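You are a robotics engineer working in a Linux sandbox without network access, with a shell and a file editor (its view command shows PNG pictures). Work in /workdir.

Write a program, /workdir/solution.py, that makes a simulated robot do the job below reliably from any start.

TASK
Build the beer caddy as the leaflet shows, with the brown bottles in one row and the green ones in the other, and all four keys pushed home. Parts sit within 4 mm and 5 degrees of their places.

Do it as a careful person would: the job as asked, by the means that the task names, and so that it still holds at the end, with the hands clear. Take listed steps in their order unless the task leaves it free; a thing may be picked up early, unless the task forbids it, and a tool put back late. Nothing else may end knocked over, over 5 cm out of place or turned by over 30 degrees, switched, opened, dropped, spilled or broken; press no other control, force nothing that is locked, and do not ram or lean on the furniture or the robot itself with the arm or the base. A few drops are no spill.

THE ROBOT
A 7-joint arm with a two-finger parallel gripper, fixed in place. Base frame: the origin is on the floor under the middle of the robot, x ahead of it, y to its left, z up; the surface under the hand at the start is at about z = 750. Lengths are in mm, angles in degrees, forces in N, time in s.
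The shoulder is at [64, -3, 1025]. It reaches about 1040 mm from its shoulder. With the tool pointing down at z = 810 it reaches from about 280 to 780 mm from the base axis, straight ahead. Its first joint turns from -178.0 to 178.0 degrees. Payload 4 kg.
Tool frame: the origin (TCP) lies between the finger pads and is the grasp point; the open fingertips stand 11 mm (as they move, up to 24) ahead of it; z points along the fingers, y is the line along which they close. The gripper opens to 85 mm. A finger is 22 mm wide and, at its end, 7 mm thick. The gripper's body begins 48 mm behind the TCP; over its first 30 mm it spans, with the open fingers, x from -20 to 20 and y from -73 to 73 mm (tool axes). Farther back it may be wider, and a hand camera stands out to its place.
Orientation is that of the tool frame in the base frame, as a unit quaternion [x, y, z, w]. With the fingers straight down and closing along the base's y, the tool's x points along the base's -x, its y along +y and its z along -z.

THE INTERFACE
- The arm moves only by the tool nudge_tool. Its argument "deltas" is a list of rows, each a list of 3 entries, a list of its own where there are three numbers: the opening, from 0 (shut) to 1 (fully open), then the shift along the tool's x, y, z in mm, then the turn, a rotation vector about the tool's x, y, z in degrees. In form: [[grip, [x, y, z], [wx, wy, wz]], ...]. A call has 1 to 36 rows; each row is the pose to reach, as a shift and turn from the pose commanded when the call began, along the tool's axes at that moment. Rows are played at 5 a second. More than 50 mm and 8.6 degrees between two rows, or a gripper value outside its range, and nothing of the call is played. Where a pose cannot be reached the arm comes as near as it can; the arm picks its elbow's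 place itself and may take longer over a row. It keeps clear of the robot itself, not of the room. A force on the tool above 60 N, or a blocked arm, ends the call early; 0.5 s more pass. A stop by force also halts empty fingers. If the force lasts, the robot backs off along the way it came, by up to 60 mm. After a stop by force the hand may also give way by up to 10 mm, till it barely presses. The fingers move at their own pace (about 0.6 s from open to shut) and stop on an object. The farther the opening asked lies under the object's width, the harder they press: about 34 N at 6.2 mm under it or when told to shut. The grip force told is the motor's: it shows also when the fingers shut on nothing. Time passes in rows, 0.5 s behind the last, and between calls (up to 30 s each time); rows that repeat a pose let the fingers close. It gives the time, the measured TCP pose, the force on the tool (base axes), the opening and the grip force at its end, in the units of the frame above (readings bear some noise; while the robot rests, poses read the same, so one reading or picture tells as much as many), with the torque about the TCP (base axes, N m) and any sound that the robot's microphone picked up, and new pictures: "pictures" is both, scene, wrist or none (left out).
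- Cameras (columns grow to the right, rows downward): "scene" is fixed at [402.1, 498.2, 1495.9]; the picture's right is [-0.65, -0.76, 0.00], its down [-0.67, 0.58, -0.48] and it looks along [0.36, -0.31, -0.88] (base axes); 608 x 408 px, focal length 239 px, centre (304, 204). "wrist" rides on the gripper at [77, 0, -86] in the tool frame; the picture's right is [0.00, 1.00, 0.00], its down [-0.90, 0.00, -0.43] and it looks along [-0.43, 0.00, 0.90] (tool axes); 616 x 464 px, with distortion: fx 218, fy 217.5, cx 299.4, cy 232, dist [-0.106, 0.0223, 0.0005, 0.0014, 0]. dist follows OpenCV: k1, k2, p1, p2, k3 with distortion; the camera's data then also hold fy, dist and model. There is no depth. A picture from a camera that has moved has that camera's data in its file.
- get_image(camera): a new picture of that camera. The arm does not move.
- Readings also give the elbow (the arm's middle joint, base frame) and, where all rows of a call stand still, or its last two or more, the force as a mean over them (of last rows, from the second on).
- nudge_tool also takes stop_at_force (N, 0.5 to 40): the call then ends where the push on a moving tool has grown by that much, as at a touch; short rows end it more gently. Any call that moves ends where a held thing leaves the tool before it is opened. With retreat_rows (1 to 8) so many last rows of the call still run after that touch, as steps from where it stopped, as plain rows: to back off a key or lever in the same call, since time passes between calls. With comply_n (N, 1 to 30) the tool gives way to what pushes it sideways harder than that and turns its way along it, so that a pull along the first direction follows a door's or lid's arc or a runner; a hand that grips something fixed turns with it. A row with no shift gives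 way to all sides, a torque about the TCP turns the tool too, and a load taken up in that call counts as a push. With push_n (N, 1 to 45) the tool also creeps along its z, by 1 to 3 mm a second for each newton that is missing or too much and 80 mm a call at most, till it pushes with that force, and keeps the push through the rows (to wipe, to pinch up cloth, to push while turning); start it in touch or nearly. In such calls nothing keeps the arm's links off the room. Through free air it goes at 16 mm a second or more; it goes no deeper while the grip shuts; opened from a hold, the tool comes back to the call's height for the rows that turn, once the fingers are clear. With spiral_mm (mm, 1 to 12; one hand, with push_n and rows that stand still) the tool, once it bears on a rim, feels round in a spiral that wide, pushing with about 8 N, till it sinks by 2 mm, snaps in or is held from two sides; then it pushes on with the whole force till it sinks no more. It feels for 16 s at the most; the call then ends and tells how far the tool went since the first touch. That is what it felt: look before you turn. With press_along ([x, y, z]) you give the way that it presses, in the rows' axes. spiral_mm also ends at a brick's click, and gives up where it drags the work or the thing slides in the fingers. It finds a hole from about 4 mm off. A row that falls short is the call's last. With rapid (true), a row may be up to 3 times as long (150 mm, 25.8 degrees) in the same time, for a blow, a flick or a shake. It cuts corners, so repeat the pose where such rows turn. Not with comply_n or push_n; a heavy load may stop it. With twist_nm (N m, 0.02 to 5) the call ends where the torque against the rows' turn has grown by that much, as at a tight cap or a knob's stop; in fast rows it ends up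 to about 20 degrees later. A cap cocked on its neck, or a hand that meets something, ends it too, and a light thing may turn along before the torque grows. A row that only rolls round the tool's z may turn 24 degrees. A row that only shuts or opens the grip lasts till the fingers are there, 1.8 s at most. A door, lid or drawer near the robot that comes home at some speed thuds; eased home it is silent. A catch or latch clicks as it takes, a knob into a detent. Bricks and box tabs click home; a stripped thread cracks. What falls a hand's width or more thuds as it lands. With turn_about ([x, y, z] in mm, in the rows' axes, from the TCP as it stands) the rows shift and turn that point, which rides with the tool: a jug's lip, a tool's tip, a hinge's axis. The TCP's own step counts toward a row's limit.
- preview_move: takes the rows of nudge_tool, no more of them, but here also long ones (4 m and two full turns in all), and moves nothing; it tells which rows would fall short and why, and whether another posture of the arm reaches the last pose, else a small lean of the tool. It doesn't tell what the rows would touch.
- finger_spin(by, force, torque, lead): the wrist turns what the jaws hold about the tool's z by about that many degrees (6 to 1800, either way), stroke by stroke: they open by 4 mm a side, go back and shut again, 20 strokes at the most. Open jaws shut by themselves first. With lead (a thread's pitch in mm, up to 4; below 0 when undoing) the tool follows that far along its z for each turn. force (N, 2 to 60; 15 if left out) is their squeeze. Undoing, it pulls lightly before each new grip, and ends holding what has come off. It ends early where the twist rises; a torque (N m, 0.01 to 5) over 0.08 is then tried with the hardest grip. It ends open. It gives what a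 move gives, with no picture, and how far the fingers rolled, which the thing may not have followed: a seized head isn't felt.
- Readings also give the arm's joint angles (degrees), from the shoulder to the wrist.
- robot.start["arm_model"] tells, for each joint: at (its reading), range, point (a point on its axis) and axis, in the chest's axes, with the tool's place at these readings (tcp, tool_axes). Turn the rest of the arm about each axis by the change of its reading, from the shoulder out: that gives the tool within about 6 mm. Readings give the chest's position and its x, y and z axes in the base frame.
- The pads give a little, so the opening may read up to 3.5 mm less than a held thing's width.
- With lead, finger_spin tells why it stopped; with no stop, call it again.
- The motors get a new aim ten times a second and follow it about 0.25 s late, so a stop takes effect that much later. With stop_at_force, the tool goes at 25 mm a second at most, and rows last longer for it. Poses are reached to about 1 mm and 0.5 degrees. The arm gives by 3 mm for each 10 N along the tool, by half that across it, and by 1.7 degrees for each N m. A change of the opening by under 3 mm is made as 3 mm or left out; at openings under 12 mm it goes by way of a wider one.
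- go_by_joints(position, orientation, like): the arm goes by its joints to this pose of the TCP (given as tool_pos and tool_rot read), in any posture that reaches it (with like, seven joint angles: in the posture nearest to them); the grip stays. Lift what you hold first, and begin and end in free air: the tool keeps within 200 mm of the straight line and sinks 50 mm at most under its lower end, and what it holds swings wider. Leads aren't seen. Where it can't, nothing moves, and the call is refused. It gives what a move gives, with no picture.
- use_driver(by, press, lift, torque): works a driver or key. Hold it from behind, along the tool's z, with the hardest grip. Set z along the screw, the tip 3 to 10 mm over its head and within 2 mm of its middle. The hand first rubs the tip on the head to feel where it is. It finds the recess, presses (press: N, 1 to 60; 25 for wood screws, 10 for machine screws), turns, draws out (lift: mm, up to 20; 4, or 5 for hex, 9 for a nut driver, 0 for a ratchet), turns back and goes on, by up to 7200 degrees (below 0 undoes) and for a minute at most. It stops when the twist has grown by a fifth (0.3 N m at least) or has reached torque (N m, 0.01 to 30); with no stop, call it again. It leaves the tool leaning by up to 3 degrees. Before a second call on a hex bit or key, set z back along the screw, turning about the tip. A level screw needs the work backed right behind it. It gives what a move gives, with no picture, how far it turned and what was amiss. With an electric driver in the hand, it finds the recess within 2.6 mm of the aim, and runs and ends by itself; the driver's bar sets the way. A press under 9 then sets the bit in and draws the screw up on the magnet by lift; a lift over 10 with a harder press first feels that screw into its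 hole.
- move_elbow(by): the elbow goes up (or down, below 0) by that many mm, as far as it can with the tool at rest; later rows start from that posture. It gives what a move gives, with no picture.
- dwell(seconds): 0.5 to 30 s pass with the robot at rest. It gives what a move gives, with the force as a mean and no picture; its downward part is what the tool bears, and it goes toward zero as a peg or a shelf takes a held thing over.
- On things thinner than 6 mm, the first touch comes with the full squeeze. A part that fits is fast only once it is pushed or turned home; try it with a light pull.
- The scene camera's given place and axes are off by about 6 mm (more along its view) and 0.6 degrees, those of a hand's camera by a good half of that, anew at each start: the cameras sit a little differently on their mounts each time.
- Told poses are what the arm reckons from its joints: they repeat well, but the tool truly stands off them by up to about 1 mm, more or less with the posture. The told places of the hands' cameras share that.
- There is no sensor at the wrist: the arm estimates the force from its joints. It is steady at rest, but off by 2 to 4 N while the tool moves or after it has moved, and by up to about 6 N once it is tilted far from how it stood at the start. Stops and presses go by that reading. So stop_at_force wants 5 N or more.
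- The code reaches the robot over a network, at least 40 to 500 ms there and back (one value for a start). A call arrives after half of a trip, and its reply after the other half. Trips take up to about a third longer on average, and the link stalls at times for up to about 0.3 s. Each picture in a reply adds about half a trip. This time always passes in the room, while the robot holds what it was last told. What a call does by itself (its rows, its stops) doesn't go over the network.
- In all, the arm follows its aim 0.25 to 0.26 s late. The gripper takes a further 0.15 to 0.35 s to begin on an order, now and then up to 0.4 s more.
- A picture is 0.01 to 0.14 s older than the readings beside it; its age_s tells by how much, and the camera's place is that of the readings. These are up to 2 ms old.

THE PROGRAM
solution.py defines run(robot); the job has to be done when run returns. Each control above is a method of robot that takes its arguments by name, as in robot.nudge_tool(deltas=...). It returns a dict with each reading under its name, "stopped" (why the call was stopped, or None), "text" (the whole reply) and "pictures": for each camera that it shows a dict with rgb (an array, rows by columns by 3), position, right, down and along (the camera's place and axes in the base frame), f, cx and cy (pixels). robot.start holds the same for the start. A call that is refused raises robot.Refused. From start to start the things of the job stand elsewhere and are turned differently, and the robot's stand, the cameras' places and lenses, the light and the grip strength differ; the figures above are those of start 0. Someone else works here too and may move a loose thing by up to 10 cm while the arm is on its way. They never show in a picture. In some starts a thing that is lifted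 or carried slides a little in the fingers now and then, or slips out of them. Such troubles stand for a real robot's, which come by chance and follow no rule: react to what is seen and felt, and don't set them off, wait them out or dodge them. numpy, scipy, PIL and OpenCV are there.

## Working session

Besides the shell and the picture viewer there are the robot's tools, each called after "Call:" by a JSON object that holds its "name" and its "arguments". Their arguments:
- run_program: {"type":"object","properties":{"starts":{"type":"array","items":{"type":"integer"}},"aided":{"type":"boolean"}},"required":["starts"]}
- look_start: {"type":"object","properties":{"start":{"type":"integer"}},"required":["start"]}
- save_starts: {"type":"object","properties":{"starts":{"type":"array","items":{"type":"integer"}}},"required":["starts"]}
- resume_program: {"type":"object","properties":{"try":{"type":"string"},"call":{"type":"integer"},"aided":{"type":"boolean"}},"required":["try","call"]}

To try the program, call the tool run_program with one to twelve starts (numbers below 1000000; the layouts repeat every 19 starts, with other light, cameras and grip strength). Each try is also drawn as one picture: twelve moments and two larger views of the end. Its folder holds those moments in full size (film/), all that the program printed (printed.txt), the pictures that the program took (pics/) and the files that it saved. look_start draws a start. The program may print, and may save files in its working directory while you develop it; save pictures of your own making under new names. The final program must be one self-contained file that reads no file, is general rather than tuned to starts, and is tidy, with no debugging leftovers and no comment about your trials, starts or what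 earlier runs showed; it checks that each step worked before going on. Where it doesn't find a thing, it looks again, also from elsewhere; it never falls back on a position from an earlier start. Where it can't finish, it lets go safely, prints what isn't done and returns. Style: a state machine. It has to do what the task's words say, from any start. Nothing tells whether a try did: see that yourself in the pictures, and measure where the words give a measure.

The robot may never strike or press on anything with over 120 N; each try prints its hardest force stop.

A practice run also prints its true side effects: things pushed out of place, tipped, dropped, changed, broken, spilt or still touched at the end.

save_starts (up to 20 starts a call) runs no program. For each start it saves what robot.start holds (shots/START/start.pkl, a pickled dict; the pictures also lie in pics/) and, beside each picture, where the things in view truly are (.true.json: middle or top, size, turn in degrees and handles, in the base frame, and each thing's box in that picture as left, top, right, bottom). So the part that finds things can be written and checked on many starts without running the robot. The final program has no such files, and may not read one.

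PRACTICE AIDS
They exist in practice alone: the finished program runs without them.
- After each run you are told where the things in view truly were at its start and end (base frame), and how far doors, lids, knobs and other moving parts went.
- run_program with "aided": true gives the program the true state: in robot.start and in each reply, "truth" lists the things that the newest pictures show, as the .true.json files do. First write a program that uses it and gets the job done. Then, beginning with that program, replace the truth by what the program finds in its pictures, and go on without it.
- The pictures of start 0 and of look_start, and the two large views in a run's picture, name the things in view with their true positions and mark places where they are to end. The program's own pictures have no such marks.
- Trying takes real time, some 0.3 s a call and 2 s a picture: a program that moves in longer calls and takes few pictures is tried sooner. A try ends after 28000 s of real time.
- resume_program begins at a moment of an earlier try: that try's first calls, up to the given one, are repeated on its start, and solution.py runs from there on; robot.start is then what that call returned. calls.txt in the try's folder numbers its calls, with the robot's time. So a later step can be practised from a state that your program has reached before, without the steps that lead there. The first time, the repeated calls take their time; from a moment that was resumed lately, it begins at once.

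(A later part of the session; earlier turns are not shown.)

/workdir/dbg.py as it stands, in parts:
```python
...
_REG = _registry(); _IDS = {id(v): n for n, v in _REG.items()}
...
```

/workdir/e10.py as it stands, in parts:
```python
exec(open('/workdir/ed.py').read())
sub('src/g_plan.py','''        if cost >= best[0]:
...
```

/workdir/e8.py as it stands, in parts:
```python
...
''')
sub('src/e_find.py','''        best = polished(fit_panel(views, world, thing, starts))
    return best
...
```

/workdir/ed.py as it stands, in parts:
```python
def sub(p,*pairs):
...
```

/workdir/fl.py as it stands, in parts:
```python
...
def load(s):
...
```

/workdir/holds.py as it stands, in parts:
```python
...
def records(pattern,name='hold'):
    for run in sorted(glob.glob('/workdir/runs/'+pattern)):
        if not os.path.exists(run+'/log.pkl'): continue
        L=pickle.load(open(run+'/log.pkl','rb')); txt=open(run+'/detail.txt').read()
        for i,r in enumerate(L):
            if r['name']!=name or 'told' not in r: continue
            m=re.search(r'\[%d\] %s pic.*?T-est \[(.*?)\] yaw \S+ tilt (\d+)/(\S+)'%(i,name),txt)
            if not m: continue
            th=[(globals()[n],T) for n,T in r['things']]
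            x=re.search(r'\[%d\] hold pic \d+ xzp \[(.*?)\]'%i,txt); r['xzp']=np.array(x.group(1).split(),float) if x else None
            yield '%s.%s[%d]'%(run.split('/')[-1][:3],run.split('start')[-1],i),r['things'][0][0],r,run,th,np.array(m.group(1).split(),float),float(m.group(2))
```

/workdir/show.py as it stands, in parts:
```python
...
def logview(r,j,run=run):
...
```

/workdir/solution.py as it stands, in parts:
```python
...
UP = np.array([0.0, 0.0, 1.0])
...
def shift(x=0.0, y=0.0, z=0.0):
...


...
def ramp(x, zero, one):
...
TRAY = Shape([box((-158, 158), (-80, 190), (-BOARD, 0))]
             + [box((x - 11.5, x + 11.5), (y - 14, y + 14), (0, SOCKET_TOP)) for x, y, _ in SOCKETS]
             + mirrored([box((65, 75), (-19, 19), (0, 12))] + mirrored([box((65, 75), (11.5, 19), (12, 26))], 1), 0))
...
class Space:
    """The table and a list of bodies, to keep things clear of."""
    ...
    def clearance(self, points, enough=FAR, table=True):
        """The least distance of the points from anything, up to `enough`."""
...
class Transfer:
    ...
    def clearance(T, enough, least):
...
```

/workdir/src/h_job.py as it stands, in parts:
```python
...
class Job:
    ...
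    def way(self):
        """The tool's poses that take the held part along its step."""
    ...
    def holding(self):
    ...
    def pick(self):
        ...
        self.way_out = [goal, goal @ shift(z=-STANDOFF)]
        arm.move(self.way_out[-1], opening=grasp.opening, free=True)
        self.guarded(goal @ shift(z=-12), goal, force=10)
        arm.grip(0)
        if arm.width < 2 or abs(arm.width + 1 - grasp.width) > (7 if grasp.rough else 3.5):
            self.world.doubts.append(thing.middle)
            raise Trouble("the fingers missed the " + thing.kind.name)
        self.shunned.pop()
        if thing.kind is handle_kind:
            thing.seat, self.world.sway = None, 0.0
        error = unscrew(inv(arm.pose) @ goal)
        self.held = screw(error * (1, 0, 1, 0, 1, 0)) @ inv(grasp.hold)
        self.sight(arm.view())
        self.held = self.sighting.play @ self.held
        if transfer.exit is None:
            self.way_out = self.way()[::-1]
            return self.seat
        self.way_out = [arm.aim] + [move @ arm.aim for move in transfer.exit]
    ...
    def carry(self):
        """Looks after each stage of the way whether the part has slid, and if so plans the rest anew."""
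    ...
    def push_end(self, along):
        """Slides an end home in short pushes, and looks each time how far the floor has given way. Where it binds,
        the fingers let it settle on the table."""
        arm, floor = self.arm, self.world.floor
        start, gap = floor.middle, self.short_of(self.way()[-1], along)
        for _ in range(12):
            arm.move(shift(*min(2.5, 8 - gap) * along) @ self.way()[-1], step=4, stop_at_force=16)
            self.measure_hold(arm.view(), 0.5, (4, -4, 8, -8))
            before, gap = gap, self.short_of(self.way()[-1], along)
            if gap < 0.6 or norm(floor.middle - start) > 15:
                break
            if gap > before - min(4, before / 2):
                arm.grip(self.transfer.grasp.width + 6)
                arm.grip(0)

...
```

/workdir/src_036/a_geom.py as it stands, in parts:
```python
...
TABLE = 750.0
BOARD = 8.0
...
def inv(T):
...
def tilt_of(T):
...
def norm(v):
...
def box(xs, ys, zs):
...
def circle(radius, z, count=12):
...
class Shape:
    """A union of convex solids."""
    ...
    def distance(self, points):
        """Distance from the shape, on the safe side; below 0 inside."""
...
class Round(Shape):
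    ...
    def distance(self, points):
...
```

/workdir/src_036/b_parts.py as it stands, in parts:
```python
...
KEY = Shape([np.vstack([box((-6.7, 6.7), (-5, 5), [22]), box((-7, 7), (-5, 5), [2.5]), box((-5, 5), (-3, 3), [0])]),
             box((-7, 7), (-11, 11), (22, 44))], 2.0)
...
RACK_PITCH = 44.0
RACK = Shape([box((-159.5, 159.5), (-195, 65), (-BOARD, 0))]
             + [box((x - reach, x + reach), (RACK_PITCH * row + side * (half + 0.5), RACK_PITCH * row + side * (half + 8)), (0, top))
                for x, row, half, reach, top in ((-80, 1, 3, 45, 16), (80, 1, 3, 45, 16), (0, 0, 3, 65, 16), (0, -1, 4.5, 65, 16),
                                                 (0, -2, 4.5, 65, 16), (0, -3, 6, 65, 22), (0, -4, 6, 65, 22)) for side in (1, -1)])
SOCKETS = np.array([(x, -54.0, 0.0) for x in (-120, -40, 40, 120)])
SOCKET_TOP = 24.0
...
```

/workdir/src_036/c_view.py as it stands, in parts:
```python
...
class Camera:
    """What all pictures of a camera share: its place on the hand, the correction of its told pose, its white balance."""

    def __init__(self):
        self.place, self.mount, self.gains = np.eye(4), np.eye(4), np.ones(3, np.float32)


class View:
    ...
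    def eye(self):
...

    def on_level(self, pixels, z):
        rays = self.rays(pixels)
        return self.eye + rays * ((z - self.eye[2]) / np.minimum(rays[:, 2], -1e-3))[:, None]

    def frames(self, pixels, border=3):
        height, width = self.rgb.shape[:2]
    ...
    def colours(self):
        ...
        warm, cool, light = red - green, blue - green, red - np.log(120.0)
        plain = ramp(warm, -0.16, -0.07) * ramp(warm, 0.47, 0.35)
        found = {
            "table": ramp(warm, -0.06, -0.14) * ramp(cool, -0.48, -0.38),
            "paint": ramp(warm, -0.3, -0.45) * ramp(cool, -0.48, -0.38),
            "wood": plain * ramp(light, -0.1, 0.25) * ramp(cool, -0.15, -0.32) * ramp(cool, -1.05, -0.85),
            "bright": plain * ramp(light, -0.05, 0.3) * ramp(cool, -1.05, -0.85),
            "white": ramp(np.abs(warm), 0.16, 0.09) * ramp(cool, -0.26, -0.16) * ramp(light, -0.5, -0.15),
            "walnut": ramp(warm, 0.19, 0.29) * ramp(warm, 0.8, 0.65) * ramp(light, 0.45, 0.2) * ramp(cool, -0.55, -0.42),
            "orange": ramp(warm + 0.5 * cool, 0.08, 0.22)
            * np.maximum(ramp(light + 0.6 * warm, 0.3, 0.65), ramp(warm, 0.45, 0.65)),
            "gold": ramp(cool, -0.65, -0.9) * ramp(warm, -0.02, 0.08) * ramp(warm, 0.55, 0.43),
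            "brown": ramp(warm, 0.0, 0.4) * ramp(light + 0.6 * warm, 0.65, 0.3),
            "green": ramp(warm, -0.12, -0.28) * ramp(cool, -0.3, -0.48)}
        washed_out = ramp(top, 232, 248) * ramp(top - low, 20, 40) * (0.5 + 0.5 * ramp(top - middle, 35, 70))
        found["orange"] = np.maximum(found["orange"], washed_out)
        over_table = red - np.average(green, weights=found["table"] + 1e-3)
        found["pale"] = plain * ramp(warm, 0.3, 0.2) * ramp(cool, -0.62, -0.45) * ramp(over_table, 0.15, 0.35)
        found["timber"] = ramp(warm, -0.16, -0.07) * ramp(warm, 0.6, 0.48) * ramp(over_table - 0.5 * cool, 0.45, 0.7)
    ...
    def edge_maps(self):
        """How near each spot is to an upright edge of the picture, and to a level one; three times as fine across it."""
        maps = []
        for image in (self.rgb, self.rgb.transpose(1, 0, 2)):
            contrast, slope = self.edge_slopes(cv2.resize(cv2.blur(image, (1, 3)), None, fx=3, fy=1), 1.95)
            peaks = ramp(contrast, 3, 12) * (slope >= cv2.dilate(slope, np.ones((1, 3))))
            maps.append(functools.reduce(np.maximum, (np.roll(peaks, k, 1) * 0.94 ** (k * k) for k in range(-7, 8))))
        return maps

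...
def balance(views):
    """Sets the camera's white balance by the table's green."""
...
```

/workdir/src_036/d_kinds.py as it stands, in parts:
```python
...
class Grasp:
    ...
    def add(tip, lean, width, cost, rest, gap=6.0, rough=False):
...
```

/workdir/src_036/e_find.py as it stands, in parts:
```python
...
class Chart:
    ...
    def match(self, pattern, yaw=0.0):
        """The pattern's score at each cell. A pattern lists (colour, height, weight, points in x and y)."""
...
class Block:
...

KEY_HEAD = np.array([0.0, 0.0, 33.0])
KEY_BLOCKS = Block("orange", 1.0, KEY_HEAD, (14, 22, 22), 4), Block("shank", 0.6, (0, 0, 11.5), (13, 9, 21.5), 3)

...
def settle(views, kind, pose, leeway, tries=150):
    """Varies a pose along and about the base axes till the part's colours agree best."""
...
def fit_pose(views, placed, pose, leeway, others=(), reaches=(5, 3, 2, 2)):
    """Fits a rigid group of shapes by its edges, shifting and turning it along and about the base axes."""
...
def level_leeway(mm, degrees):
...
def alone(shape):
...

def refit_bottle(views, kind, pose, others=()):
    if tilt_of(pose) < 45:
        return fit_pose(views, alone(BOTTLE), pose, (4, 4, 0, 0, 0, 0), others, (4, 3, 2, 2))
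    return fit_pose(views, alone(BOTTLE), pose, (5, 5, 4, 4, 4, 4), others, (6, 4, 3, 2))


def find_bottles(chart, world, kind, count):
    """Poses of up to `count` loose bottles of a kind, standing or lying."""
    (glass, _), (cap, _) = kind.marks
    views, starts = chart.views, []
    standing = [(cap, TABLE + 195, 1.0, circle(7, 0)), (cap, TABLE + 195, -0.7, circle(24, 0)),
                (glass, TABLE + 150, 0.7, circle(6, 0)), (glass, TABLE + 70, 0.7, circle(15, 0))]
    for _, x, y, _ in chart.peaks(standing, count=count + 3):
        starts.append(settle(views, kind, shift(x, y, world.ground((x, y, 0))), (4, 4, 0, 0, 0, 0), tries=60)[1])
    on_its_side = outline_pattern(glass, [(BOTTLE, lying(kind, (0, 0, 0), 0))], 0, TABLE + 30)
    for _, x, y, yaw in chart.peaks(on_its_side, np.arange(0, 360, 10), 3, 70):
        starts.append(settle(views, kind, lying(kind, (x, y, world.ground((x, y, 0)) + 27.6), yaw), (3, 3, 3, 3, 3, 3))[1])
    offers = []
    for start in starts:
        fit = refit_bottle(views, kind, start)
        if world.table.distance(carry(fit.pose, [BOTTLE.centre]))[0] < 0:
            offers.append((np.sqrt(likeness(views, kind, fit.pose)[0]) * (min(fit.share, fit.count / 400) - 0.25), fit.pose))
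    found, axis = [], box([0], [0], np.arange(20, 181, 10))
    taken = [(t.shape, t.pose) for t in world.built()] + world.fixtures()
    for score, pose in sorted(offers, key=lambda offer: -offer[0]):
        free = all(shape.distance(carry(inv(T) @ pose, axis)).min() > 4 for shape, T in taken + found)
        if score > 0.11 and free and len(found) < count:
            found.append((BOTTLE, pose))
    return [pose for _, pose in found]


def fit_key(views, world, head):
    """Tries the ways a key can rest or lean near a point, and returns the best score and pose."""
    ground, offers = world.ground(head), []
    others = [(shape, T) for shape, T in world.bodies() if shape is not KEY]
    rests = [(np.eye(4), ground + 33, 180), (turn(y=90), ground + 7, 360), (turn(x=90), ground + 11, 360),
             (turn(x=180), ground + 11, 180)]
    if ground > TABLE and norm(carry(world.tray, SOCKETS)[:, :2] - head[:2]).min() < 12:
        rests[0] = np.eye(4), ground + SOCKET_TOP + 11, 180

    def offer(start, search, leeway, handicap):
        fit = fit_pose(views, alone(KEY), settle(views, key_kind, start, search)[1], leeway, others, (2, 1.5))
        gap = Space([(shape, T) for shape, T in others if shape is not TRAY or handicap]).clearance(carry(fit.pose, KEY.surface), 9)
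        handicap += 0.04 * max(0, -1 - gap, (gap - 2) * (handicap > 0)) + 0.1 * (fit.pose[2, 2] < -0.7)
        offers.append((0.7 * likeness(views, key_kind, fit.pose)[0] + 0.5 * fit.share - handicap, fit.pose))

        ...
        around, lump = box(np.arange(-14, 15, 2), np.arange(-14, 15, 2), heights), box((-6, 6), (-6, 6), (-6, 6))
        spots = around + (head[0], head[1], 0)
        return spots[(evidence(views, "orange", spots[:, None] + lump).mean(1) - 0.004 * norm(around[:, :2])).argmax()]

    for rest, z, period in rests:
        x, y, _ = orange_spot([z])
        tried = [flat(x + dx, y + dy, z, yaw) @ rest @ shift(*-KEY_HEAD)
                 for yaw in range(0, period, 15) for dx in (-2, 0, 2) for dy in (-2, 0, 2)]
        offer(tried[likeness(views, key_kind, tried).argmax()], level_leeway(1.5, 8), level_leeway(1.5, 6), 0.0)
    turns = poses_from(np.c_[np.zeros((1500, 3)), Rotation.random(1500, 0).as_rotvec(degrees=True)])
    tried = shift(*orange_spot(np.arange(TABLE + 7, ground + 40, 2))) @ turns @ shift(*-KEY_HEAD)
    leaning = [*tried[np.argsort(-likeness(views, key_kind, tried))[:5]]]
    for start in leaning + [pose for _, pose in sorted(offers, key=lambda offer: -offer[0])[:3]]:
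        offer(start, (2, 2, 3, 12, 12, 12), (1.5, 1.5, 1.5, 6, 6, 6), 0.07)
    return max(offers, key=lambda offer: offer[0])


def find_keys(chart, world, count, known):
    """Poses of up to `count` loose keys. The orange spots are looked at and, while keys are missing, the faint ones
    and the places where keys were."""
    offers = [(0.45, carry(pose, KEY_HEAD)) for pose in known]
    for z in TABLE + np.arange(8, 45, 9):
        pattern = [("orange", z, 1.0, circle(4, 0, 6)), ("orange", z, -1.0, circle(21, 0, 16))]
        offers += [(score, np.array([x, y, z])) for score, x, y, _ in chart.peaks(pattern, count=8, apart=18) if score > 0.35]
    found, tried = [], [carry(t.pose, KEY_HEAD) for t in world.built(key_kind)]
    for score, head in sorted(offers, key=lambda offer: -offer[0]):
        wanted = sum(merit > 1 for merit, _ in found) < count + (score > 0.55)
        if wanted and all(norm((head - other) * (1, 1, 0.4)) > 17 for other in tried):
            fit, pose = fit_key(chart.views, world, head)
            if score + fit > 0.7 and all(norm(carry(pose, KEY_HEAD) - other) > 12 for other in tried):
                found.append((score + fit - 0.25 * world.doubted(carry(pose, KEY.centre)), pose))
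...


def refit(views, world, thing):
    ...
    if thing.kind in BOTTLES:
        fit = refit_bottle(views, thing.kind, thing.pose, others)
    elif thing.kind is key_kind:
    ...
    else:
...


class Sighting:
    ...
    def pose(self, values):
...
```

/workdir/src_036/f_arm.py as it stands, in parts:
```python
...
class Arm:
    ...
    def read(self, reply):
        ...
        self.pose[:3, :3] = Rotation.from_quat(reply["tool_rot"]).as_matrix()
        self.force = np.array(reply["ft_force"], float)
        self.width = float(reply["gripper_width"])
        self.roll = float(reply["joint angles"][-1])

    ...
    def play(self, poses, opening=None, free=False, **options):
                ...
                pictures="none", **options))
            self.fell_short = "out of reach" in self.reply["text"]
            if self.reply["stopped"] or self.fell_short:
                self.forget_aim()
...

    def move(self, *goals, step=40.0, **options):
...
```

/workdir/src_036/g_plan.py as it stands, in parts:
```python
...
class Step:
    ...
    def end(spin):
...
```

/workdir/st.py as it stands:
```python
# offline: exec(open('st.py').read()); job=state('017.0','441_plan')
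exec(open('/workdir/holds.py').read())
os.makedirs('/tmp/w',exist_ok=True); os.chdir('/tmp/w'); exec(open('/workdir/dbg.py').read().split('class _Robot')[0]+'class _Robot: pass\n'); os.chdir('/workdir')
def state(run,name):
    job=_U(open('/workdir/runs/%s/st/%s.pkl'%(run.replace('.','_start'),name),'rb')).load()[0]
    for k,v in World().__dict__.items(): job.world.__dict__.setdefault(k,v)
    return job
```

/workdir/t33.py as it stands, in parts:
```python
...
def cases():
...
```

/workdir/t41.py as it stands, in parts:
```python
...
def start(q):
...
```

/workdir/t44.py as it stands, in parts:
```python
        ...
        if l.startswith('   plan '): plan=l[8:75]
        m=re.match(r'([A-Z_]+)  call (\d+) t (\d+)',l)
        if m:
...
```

```bash
cd /workdir && cat holds.py | head -20; cat > t78.py <<'E'
# key fit regression: all logged key fits with truth; dumps all offers with error and overhang
exec(open('st.py').read())
import re
out=[]
src=open('src/e_find.py').read(); a=src.index('def fit_key'); b=src.index('def find_keys')
exec(src[a:b].replace('def fit_key','def key_offers').replace('return max(offers, key=lambda offer: offer[0])','return offers, others'))
runs=sorted(r for p in sys.argv[1].split(',') for r in glob.glob('/workdir/runs/%s*'%p))[int(sys.argv[2])::2]
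for run in runs:
    if not os.path.exists(run+'/log.pkl'): continue
    L=pickle.load(open(run+'/log.pkl','rb')); plan=None; n=0; cases=[]
    for l in open(run+'/detail.txt'):
        m=re.match(r'([A-Z_]+)  call (\d+)',l)
        if m:
            st=m.group(1)
            if st=='PLAN': plan=m.group(2)
        m=re.match(r'\s+\[(\d+)\] key pic \d+ score ([-\d.]+) .*T-est \[(.*)\] yaw (\S+) tilt (\d+)/([\d.]+)',l)
        if m and st=='INSPECT' and plan: cases.append((int(m.group(1)),plan,np.array(m.group(3).split(),float),int(m.group(5))))
    for i,plan,d,tilt in cases:
        try: w=state(run.split('/')[-1].replace('_start','.'),plan+'_plan').world
        except Exception as e: continue
        r=L[i]; P=r['things'][0][1]; true=carry(P,KEY.centre+d)
        vs=[logview(r,j,run) for j in range(len(r['views']))]
        offers,others=key_offers(vs,w,carry(P,KEY_HEAD))
        out.append(dict(run=run[-11:],i=i,true=true,tilt=tilt,offers=offers,others=[(_IDS[id(s)],T) for s,T in others],nv=len(vs)))
    print(run,len(out),flush=True)
pickle.dump(out,open('t78_%s.pkl'%sys.argv[2],'wb'))
E
for k in 0 1; do OMP_NUM_THREADS=1 timeout 560 python3 t78.py 036,033,031 $k > o$k.txt 2>&1 & done; wait; tail -n 2 o0.txt o1.txt
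```

```text
import sys; _a=sys.argv; sys.argv=['x','017.1']; exec(open('show.py').read().split("if __name__")[0]); sys.argv=_a
import re,time
KINDS={k.shape:k for k in (floor_kind,end_kind,side_kind,long_kind,short_kind,handle_kind,key_kind,brown_kind)}
def records(pattern,name='hold'):
    for run in sorted(glob.glob('/workdir/runs/'+pattern)):
        if not os.path.exists(run+'/log.pkl'): continue
        L=pickle.load(open(run+'/log.pkl','rb')); txt=open(run+'/detail.txt').read()
        for i,r in enumerate(L):
            if r['name']!=name or 'told' not in r: continue
            m=re.search(r'\[%d\] %s pic.*?T-est \[(.*?)\] yaw \S+ tilt (\d+)/(\S+)'%(i,name),txt)
            if not m: continue
            th=[(globals()[n],T) for n,T in r['things']]
            x=re.search(r'\[%d\] hold pic \d+ xzp \[(.*?)\]'%i,txt); r['xzp']=np.array(x.group(1).split(),float) if x else None
            yield '%s.%s[%d]'%(run.split('/')[-1][:3],run.split('start')[-1],i),r['things'][0][0],r,run,th,np.array(m.group(1).split(),float),float(m.group(2))
==> o0.txt <==
/workdir/runs/036_start94 96
/workdir/runs/036_start96 103

==> o1.txt <==
/workdir/runs/036_start95 83
/workdir/runs/036_start97 91
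```

```bash
cd /workdir && cat > t79.py <<'E'
exec(open('st.py').read())
C=pickle.load(open('t78_0.pkl','rb'))+pickle.load(open('t78_1.pkl','rb'))
def overhang(pose,others,tol=2.5):
    points=carry(pose,KEY.surface)
    gaps=np.min([points[:,2]-TABLE]+[shape.distance(carry(inv(T),points)) for shape,T in others],0)
    borne=points[gaps<max(gaps.min(),0)+tol]
    return ((carry(pose,(0,0,26))-borne)@circle(1,0,16).T).min(0).max()
for c in C:
    others=[(_REG[n],T) for n,T in c['others']]
    rows=[(s,norm(carry(P,KEY.centre)-c['true']),tilt_of(P),overhang(P,others),k>=4) for k,(s,P) in enumerate(c['offers'])]
    good=[r for r in rows if r[1]<4]; bad=[r for r in rows if r[1]>=4]
    g=max(good) if good else None; b=max(bad) if bad else None
    f=lambda r:'-' if r is None else '%.2f e%.0f t%d oh%.0f %s'%(r[0],r[1],r[2],r[3],'L' if r[4] else '')
    if g is None or (b and b[0]>g[0]-0.12) or g[4] and g[3]>0: print(c['run'],c['i'],c['nv'],'tilt',c['tilt'],'good',f(g),'| bad',f(b))
print(len(C))
E
OMP_NUM_THREADS=1 timeout 300 python3 t79.py
```

```text
033_start76 62 2 tilt 0 good 0.80 e2 t0 oh-4  | bad 0.72 e26 t68 oh-1 L
033_start82 185 2 tilt 87 good 0.55 e3 t90 oh-12  | bad 0.52 e4 t85 oh-10 L
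033_start82 193 2 tilt 0 good - | bad 0.07 e327 t112 oh3 L
033_start82 194 4 tilt 0 good - | bad -0.08 e300 t127 oh3 L
033_start82 207 2 tilt 87 good - | bad 0.28 e16 t90 oh-12 
036_start88 152 2 tilt 0 good 0.55 e1 t0 oh-4  | bad 0.57 e15 t95 oh8 L
036_start88 153 4 tilt 0 good 0.67 e1 t0 oh-4  | bad 0.67 e14 t88 oh7 L
036_start88 159 2 tilt 0 good 0.69 e1 t0 oh-4  | bad 0.68 e15 t88 oh8 L
036_start88 160 4 tilt 0 good 0.61 e1 t0 oh-4  | bad 0.62 e14 t89 oh8 L
036_start92 182 2 tilt 90 good 0.28 e1 t90 oh-11  | bad 0.18 e5 t90 oh-5 
036_start94 155 2 tilt 0 good 1.16 e1 t0 oh-4  | bad 1.08 e4 t1 oh-5 L
033_start77 33 2 tilt 0 good 0.70 e2 t0 oh-4  | bad 0.67 e5 t17 oh1 L
194
```

```bash
cd /workdir && cat > /tmp/e.py <<'E'
exec(open('/workdir/ed.py').read())
sub('src/e_find.py','''def fit_key(views, world, head):
''','''def overhang(bodies, points, middle):
    """How far a part's middle stands out over those of its points that touch something."""
    gaps = np.min([points[:, 2] - TABLE] + [shape.distance(carry(inv(T), points)) for shape, T in bodies], 0)
    borne = points[gaps < max(gaps.min(), 0) + 2.5]
    return ((middle - borne) @ circle(1, 0, 16).T).min(0).max()


def fit_key(views, world, head):
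''',
'''    def offer(start, search, leeway, handicap):
        fit = fit_pose(views, alone(KEY), settle(views, key_kind, start, search)[1], leeway, others, (2, 1.5))
        gap = Space([(shape, T) for shape, T in others if shape is not TRAY or handicap]).clearance(carry(fit.pose, KEY.surface), 9)
        handicap += 0.04 * max(0, -1 - gap, (gap - 2) * (handicap > 0)) + 0.1 * (fit.pose[2, 2] < -0.7)
''','''    def offer(start, search, leeway, leans):
        fit = fit_pose(views, alone(KEY), settle(views, key_kind, start, search)[1], leeway, others, (2, 1.5))
        points = carry(fit.pose, KEY.surface)
        gap = Space([(shape, T) for shape, T in others if shape is not TRAY or leans]).clearance(points, 9)
        handicap = 0.04 * max(0, -1 - gap, (gap - 2) * leans) + 0.1 * (fit.pose[2, 2] < -0.7)
        if leans:
            handicap += 0.07 + 0.15 * ramp(overhang(others, points, carry(fit.pose, KEY_BALANCE)), 1, 7)
''',
'level_leeway(1.5, 8), level_leeway(1.5, 6), 0.0)','level_leeway(1.5, 8), level_leeway(1.5, 6), False)',
'(1.5, 1.5, 1.5, 6, 6, 6), 0.07)','(1.5, 1.5, 1.5, 6, 6, 6), True)',
'KEY_HEAD = np.array([0.0, 0.0, 33.0])\n','KEY_HEAD, KEY_BALANCE = 33 * UP, 26 * UP\n')
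sub('src/f_arm.py','''            self.fell_short = "out of reach" in self.reply["text"]
            if self.reply["stopped"] or self.fell_short:''','''            if self.reply["stopped"] or "out of reach" in self.reply["text"]:''',
'''        self.force = np.array(reply["ft_force"], float)
''','')
sub('src/h_job.py','''            arm.move(shift(*min(2.5, 8 - gap) * along) @ self.way()[-1], step=4, stop_at_force=16)
''','''            arm.move(shift(*min(2.5, 8 - gap) * along) @ self.way()[-1], step=4, stop_at_force=16)
            if not self.holding():
                break
''',
'''        if thing.kind is handle_kind:
            self.jobs[-2:] = sorted(''','''        if fit.error > 1:
            print("Not done well: the", thing.kind.name, "seems to be off its place")
        if thing.kind is handle_kind:
            self.jobs[-2:] = sorted(''')
E
python3 /tmp/e.py; grep -n "\.force\b\|fell_short" src/*.py dbg.py drop.py; ./mk.sh; cat > unused.py <<'E'
import ast,collections,re
s=open('solution.py').read(); t=ast.parse(s)
loads=collections.Counter(n.id for n in ast.walk(t) if isinstance(n,ast.Name) and isinstance(n.ctx,ast.Load))
attrs=collections.Counter(n.attr for n in ast.walk(t) if isinstance(n,ast.Attribute) and isinstance(n.ctx,ast.Load))
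for n in t.body:
    if isinstance(n,(ast.FunctionDef,ast.ClassDef)) and not loads[n.name]: print('top',n.name)
    if isinstance(n,ast.Assign):
        for x in ast.walk(n):
            if isinstance(x,ast.Name) and isinstance(x.ctx,ast.Store) and not loads[x.id]: print('const',x.id)
    if isinstance(n,(ast.Import,ast.ImportFrom)):
        for a in n.names:
            if not loads[a.asname or a.name]: print('import',a.name)
    if isinstance(n,ast.ClassDef):
        for m in n.body:
            if isinstance(m,ast.FunctionDef) and not attrs[m.name] and not m.name.startswith('__'): print('method',n.name,m.name)
for a in {n.attr for n in ast.walk(t) if isinstance(n,ast.Attribute) and isinstance(n.ctx,ast.Store)}:
    if not attrs[a]: print('attr',a)
import builtins
top={x.id for n in t.body if isinstance(n,(ast.Assign,ast.AugAssign)) for x in ast.walk(n) if isinstance(x,ast.Name) and isinstance(x.ctx,ast.Store)}|{n.name for n in t.body if isinstance(n,(ast.FunctionDef,ast.ClassDef))}|{a.asname or a.name for n in t.body if isinstance(n,(ast.Import,ast.ImportFrom)) for a in n.names}
def fns(b):
    for n in b:
        if isinstance(n,ast.FunctionDef): yield n
        if isinstance(n,ast.ClassDef): yield from fns(n.body)
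for f in fns(t.body):
    st={x.id for x in ast.walk(f) if isinstance(x,ast.Name) and isinstance(x.ctx,ast.Store)}|{a.arg for x in ast.walk(f) if isinstance(x,ast.arguments) for a in x.args+x.kwonlyargs+[y for y in (x.vararg,x.kwarg) if y]}|{x.name for x in ast.walk(f) if isinstance(x,(ast.FunctionDef,ast.ExceptHandler)) and x is not f and x.name}
    ld={x.id for x in ast.walk(f) if isinstance(x,ast.Name) and isinstance(x.ctx,ast.Load)}
    if st-ld-{'_','self'}: print('local',f.name,st-ld-{'_','self'})
    if ld-st-top-set(dir(builtins)): print('UNDEFINED',f.name,ld-st-top-set(dir(builtins)))
E
python3 unused.py; for f in src/*.py; do awk -v f=$f 'length>120{print f":"NR": "length}' $f; done | tr '\n' ' '
```

```text
2737 solution.py
const _
method View on_level
top run
local edges {'eye'}
local refit_bottle {'kind'}
local __init__ {'spin', 'grasp'}
src/b_parts.py:47: 133 src/b_parts.py:48: 130 src/b_parts.py:49: 132 src/b_parts.py:75: 126 src/c_view.py:6: 121 src/c_view.py:103: 121 src/c_view.py:129: 121 src/d_kinds.py:20: 121 src/d_kinds.py:57: 130 src/d_kinds.py:64: 123 src/d_kinds.py:78: 131 src/d_kinds.py:91: 124 src/d_kinds.py:104: 128 src/d_kinds.py:134: 131 src/d_kinds.py:139: 135 src/e_find.py:60: 124 src/e_find.py:158: 122 src/e_find.py:176: 123 src/e_find.py:199: 124 src/e_find.py:233: 123 src/e_find.py:238: 125 src/e_find.py:297: 126 src/e_find.py:356: 127 src/e_find.py:393: 122 src/e_find.py:408: 132 src/e_find.py:414: 123 src/e_find.py:473: 123 src/e_find.py:537: 127 src/e_find.py:546: 124 src/e_find.py:559: 122 src/e_find.py:563: 122 src/e_find.py:595: 123 src/e_find.py:623: 135 src/e_find.py:647: 128 src/f_arm.py:153: 121 src/g_plan.py:50: 122 src/g_plan.py:59: 122 src/g_plan.py:173: 125 src/g_plan.py:196: 121 src/g_plan.py:241: 130 src/g_plan.py:297: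 121 src/g_plan.py:343: 121 src/g_plan.py:372: 132 src/g_plan.py:375: 128 src/g_plan.py:415: 128 src/g_plan.py:424: 121 src/g_plan.py:437: 124 src/g_plan.py:526: 127 src/h_job.py:50: 126 src/h_job.py:96: 122 src/h_job.py:114: 129 src/h_job.py:137: 129 src/h_job.py:193: 133 src/h_job.py:196: 129 src/h_job.py:258: 128 src/h_job.py:277: 133 src/h_job.py:530: 130 
```

```bash
cd /workdir && cat > /tmp/e.py <<'E'
exec(open('/workdir/ed.py').read())
sub('src/c_view.py','''    def on_level(self, pixels, z):
        rays = self.rays(pixels)
        return self.eye + rays * ((z - self.eye[2]) / np.minimum(rays[:, 2], -1e-3))[:, None]

''','',
'"""What all pictures of a camera share: its place on the hand, the correction of its told pose, its white balance."""','"""What all pictures of a camera share: its place on the hand, the correction of that, its white balance."""',
'''            "walnut": ramp(warm, 0.19, 0.29) * ramp(warm, 0.8, 0.65) * ramp(light, 0.45, 0.2) * ramp(cool, -0.55, -0.42),
''','''            "walnut": ramp(warm, 0.19, 0.29) * ramp(warm, 0.8, 0.65) * ramp(light, 0.45, 0.2)
            * ramp(cool, -0.55, -0.42),
''',
'"""How near each spot is to an upright edge of the picture, and to a level one; three times as fine across it."""','"""How near each spot is to an upright edge of the picture, and to a level one; thrice as fine across it."""')
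sub('src/e_find.py','def refit_bottle(views, kind, pose, others=())','def refit_bottle(views, pose, others=())','refit_bottle(views, kind, start)','refit_bottle(views, start)','refit_bottle(views, thing.kind, thing.pose, others)','refit_bottle(views, thing.pose, others)')
sub('src/b_parts.py','''RACK = Shape([box((-159.5, 159.5), (-195, 65), (-BOARD, 0))]
             + [box((x - reach, x + reach), (RACK_PITCH * row + side * (half + 0.5), RACK_PITCH * row + side * (half + 8)), (0, top))
                for x, row, half, reach, top in ((-80, 1, 3, 45, 16), (80, 1, 3, 45, 16), (0, 0, 3, 65, 16), (0, -1, 4.5, 65, 16),
                                                 (0, -2, 4.5, 65, 16), (0, -3, 6, 65, 22), (0, -4, 6, 65, 22)) for side in (1, -1)])
''','''RACK_CHEEKS = ((-80, 1, 3, 45, 16), (80, 1, 3, 45, 16), (0, 0, 3, 65, 16), (0, -1, 4.5, 65, 16), (0, -2, 4.5, 65, 16),
               (0, -3, 6, 65, 22), (0, -4, 6, 65, 22))
RACK = Shape([box((-159.5, 159.5), (-195, 65), (-BOARD, 0))]
             + [box((x - reach, x + reach), RACK_PITCH * row + side * np.array([half + 0.5, half + 8]), (0, top))
                for x, row, half, reach, top in RACK_CHEEKS for side in (1, -1)])
''')
E
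python3 /tmp/e.py; cat > wrap.py <<'E'
import tokenize,io,ast,glob,sys
def wrapfile(p):
    skip=set()
    while True:
        s=open(p).read(); L=s.split('\n')
        bad=[i for i,l in enumerate(L) if len(l)>120 and l not in skip]
        if not bad: return
        i=bad[0]; line=L[i]; stack=[]; opts=[]; prev=None
        for t in tokenize.generate_tokens(io.StringIO(s).readline):
            if t.start[0]==i+1 and stack and prev is not None and prev.start[0]==i+1 and t.type not in (tokenize.NL,):
                pen={'for':0,'if':1,'and':2,'or':1.5,'+':3,'-':3.5}.get(t.string) if prev.string not in '([{,=' and prev.string not in ('+','-','*','in','if','else') else None
                if prev.string==',': pen=2
                ind=stack[-1]
                if pen is not None and prev.end[1]<=120 and ind+len(line)-t.start[1]<=120 and t.start[1]-ind>6:
                    opts.append((4*len(stack)+pen-t.start[1]/60,prev.end[1],t.start[1],ind))
            if t.type==tokenize.OP and t.string in '([{': stack.append(t.end[1])
            if t.type==tokenize.OP and t.string in ')]}': stack.pop()
            prev=t
        if not opts: print('HAND',p,line); skip.add(line); continue
        _,e,b,ind=min(opts); L[i:i+1]=[line[:e],' '*ind+line[b:]]
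        n='\n'.join(L); assert ast.dump(ast.parse(n))==ast.dump(ast.parse(s)); print(L[i]); print(L[i+1])
        if 'w' in sys.argv: open(p,'w').write(n)
        else: skip.add(line)
for p in sorted(glob.glob('src/*.py')): wrapfile(p)
E
python3 wrap.py
```

```text
WRIST = Shape([box((-20, 20), (-22, 22), (-78, -49)),
               np.vstack([box((-20, 20), (-38, 38), (-78, -64)), circle(38, -104, 8)]),
    points = box(*[np.linspace(low + 4, high - 4, count)
                   for low, high, count in zip(shape.low, shape.high, (11, 2, 5))])
        pads = box((self.width / 2 - 0.3, 0.3 - self.width / 2), np.arange(-10.5, 11),
                   fingertip(self.width) - back)[:, (1, 0, 2)]
    return [Grasp((x, 0, z), 0, pitch, width, abs(x - xs[0]) / 20 + abs(pitch) / 12, gap) for x in xs
            for pitch in PITCHES]
    for way, x, lean, below, gap in itertools.product((1, -1), np.linspace(7 - half, half - 7, int(half / 6)),
                                                      (0, 18, 33, 47, 60),
    for (z, width), way, pitch, below in itertools.product(((222, 72), (240, 65)), (1, -1), (20, 0, -18, -36),
                                                           (2, -1, -3)):
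        pair = [Grasp(tip, 180, lean, width, cost, gap, rough, rest),
                Grasp(tip, 0, -lean, width, cost + 0.2, gap, rough, rest)]
                         abs(pitch) / 15 + cost) for x, z, cost in ((0, 249, 0), (-13, 255, 1), (13, 255, 1))
                   for pitch in PITCHES]
BEHIND_MIDDLE = [Grasp((-28 + pitch / 5, 0, z), 0, pitch, 22, cost + abs(pitch - 24) / 5, tight=tight)
                 for pitch in (0, 12, 18, 24, 30)
HAND src/e_find.py         self.spots, self.areas = self.centre + spots * size, worth * np.trunc(2 * spots) * np.prod(size) / size / count ** 2
    fit = fit_edges(views, lambda values, _: [(FLOOR, moved(values))], (5, 5, 5, 0.6, 0.6, 0.6, 5, 5, 4), reaches,
                    others,
    fit = max((fit_pose(chart.views, panels + alone(RACK), flat(x, y, base, yaw) @ shift(y=across), level_leeway(5, 3),
                        (),
               ("white", TABLE + 220, 0.5, band(220, wide)),
               ("white", TABLE + 120, 1.0, band(120, (-202, -190, 190, 202))),
        starts.append(settle(views, kind, lying(kind, (x, y, world.ground((x, y, 0)) + 27.6), yaw),
                             (3, 3, 3, 3, 3, 3))[1])
            offers.append((np.sqrt(likeness(views, kind, fit.pose)[0]) * (min(fit.share, fit.count / 400) - 0.25),
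                           fit.pose))
        offers += [(score, np.array([x, y, z])) for score, x, y, _ in chart.peaks(pattern, count=8, apart=18)
                   if score > 0.35]
        shown = ~np.any([body.hides(carry(inv(T), view.eye), carry(inv(T) @ view.tool, self.points))
                         for body, T in others], 0)
            merits = np.r_[merits,
                           agreement(tried)[0] - cost(tried[:, ::2]) - 0.5 * norm((tried / jitter)[:, 1::2]) ** 2]
            return 1.7 * np.log1p((length ** 2
                                   + swivel ** 2) / 0.3) + 0.5 * (aside / (0.4 + 0.07 * length)) ** 2 + swivel ** 2 / 50
        self.values, share = self.locate(view, moves,
                                         lambda moves: np.minimum(cost(moves - before[::2]), cost(moves) + 2))
    moves = box([0], [0], range(-180, 180, 3)) if hanging else box(range(-15, 16, 5), range(-15, 16, 5),
                                                                   range(-12, 13, 4))
        fit.score = (fit.share - 0.4) * np.sqrt(fit.count / max(fit.share, 0.01)) / 10 - 0.02 * max(0, abs(gap)
                                                                                                    - 2) - 3 * sunk
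    masked = [(t.shape, t.pose)
              for t in alike if t is not thing] + [(LEAFLET, world.leaflet)] * (world.leaflet is not None)
        if len(spots) < 3 and world.table.distance(spot[None])[0] < 0 and all(norm(spot - other) > 70
                                                                              for other in spots):
    groups = [(thing.middle,
               thing.pose @ inv(centred) @ poses_from(chance.normal(0, (20, 25, 8, 25, 3, 6), (count, 6))))]
    rolls = [middle @ turn(x=roll) @ inv(middle)
             for roll in ((0, 45, 90, 135) if thing.kind is handle_kind else (0, 180))]
        if thing is handled or level.share < 0.52 or free.share > level.share + 0.08 and apart(thing.shape, free.pose,
                                                                                               thing.pose) > 7:
    enter(key_kind,
          find_keys(uncovered, world, 4 - len(world.built(key_kind)), [t.pose for t in before if t.kind is key_kind]))
        return View(self.robot.get_image(camera="wrist")["pictures"]["wrist"], self.camera, self.pose.copy(),
                    self.width)
HAND src/g_plan.py     at which the part has to slip into something. A joined way begins where the part is. `rest` is where it comes to rest.
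        return self.way if self.seat is None else [caddy @ swayed(self.seat, sway) @ inv(self.seat) @ T
                                                   for T in self.way]
        return best_hold(self.kind, self.way, grasp.carried
                         if self.carrying else grasp, self.space, spins, self.tight, roll)
HAND src/g_plan.py     """A key goes in by a firm grasp, with the camera on the outer side, where it sees the hole. What goes into a slot by
                built = [(FLOOR, site)] + [(job[0].kind.shape, site @ job[0].seat)
                                           for job in jobs[:index] if job is not jobs[15]]
                offers.append((abs(norm(spot[:2]) - 540) / 150 + norm(spot - thing.middle) / 600 - clearance / 40,
                               spot))
    return pivot @ turn(*about / max(norm(about),
                                     1e-9) * np.degrees(np.arccos(min(up[2], 1)))) @ inv(pivot) @ thing.pose
            return step.seat is not None or space.clearance(points, 9, False) > 3 and (step.entries
                                                                                       or on_bare_table(world, points))
            return [(step, step_holds(step, world.floor.pose, space),
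                     Holds(thing.kind, lift_way(thing.kind, step.rest), space))
            if space.clearance(points + length * way, 3,
                               False) < gap or not on_bare_table(world, points + (length + 25) * way):
            clearance = min(own.hand_clearance(chain(stroke[:2], 8), 0),
                            space.hand_clearance(chain(stroke, 8), 0, 9, 1))
        T = hand_pose(thing.middle, heading,
                      pitch) @ shift(*-carry(arm.camera.place, distance * np.array([0, -0.2, 0.98])))
        return 6 * ramp(height, 125, 50) + 8 * ramp(height, 150, 330) + 14 * ramp(table.distance(T[None, :3, 3])[0],
                                                                                  -100, -10)
        found = route(arm.aim, arm.roll, goal, space or Space(self.world.bodies(carried)), int(round(arm.width)), load,
                      table)
            if not self.arm.move(aim, step=3,
                                 stop_at_force=force + 9) or self.short_of(aim, along) > 0.45 * push @ along:
        self.sighting = Sighting(view, transfer.thing.kind, self.held, transfer.grasp.width,
                                 self.world.bodies([transfer.thing]))
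            if best_hold(transfer.thing.kind, way, grasp, Space(world.bodies([transfer.thing])), [transfer.put],
                         0.1)[1] is None:
        if last and last.thing.kind is long_kind and last.retakes < 4 and abs(fit_seat(views, world, last.thing,
                                                                                       -UP).values[3]) > 5:
        return functools.partial(self.calibrate, views) if world.site is None else functools.partial(self.examine,
                                                                                                     strays, views)
                arm.move(shift(*-4 * offset / norm(offset)) @ arm.aim @ shift(z=-STANDOFF), step=8, stop_at_force=15,
                         free=True)
            thing.pose = min((thing.pose @ spin for spin in thing.kind.symmetries),
                             key=lambda T: norm(unscrew(inv(before) @ T)[3:]))
                transfer.thing.pose, transfer.thing.strayed = self.world.lowered(transfer.thing.shape,
                                                                                 arm.pose @ self.held), True
```

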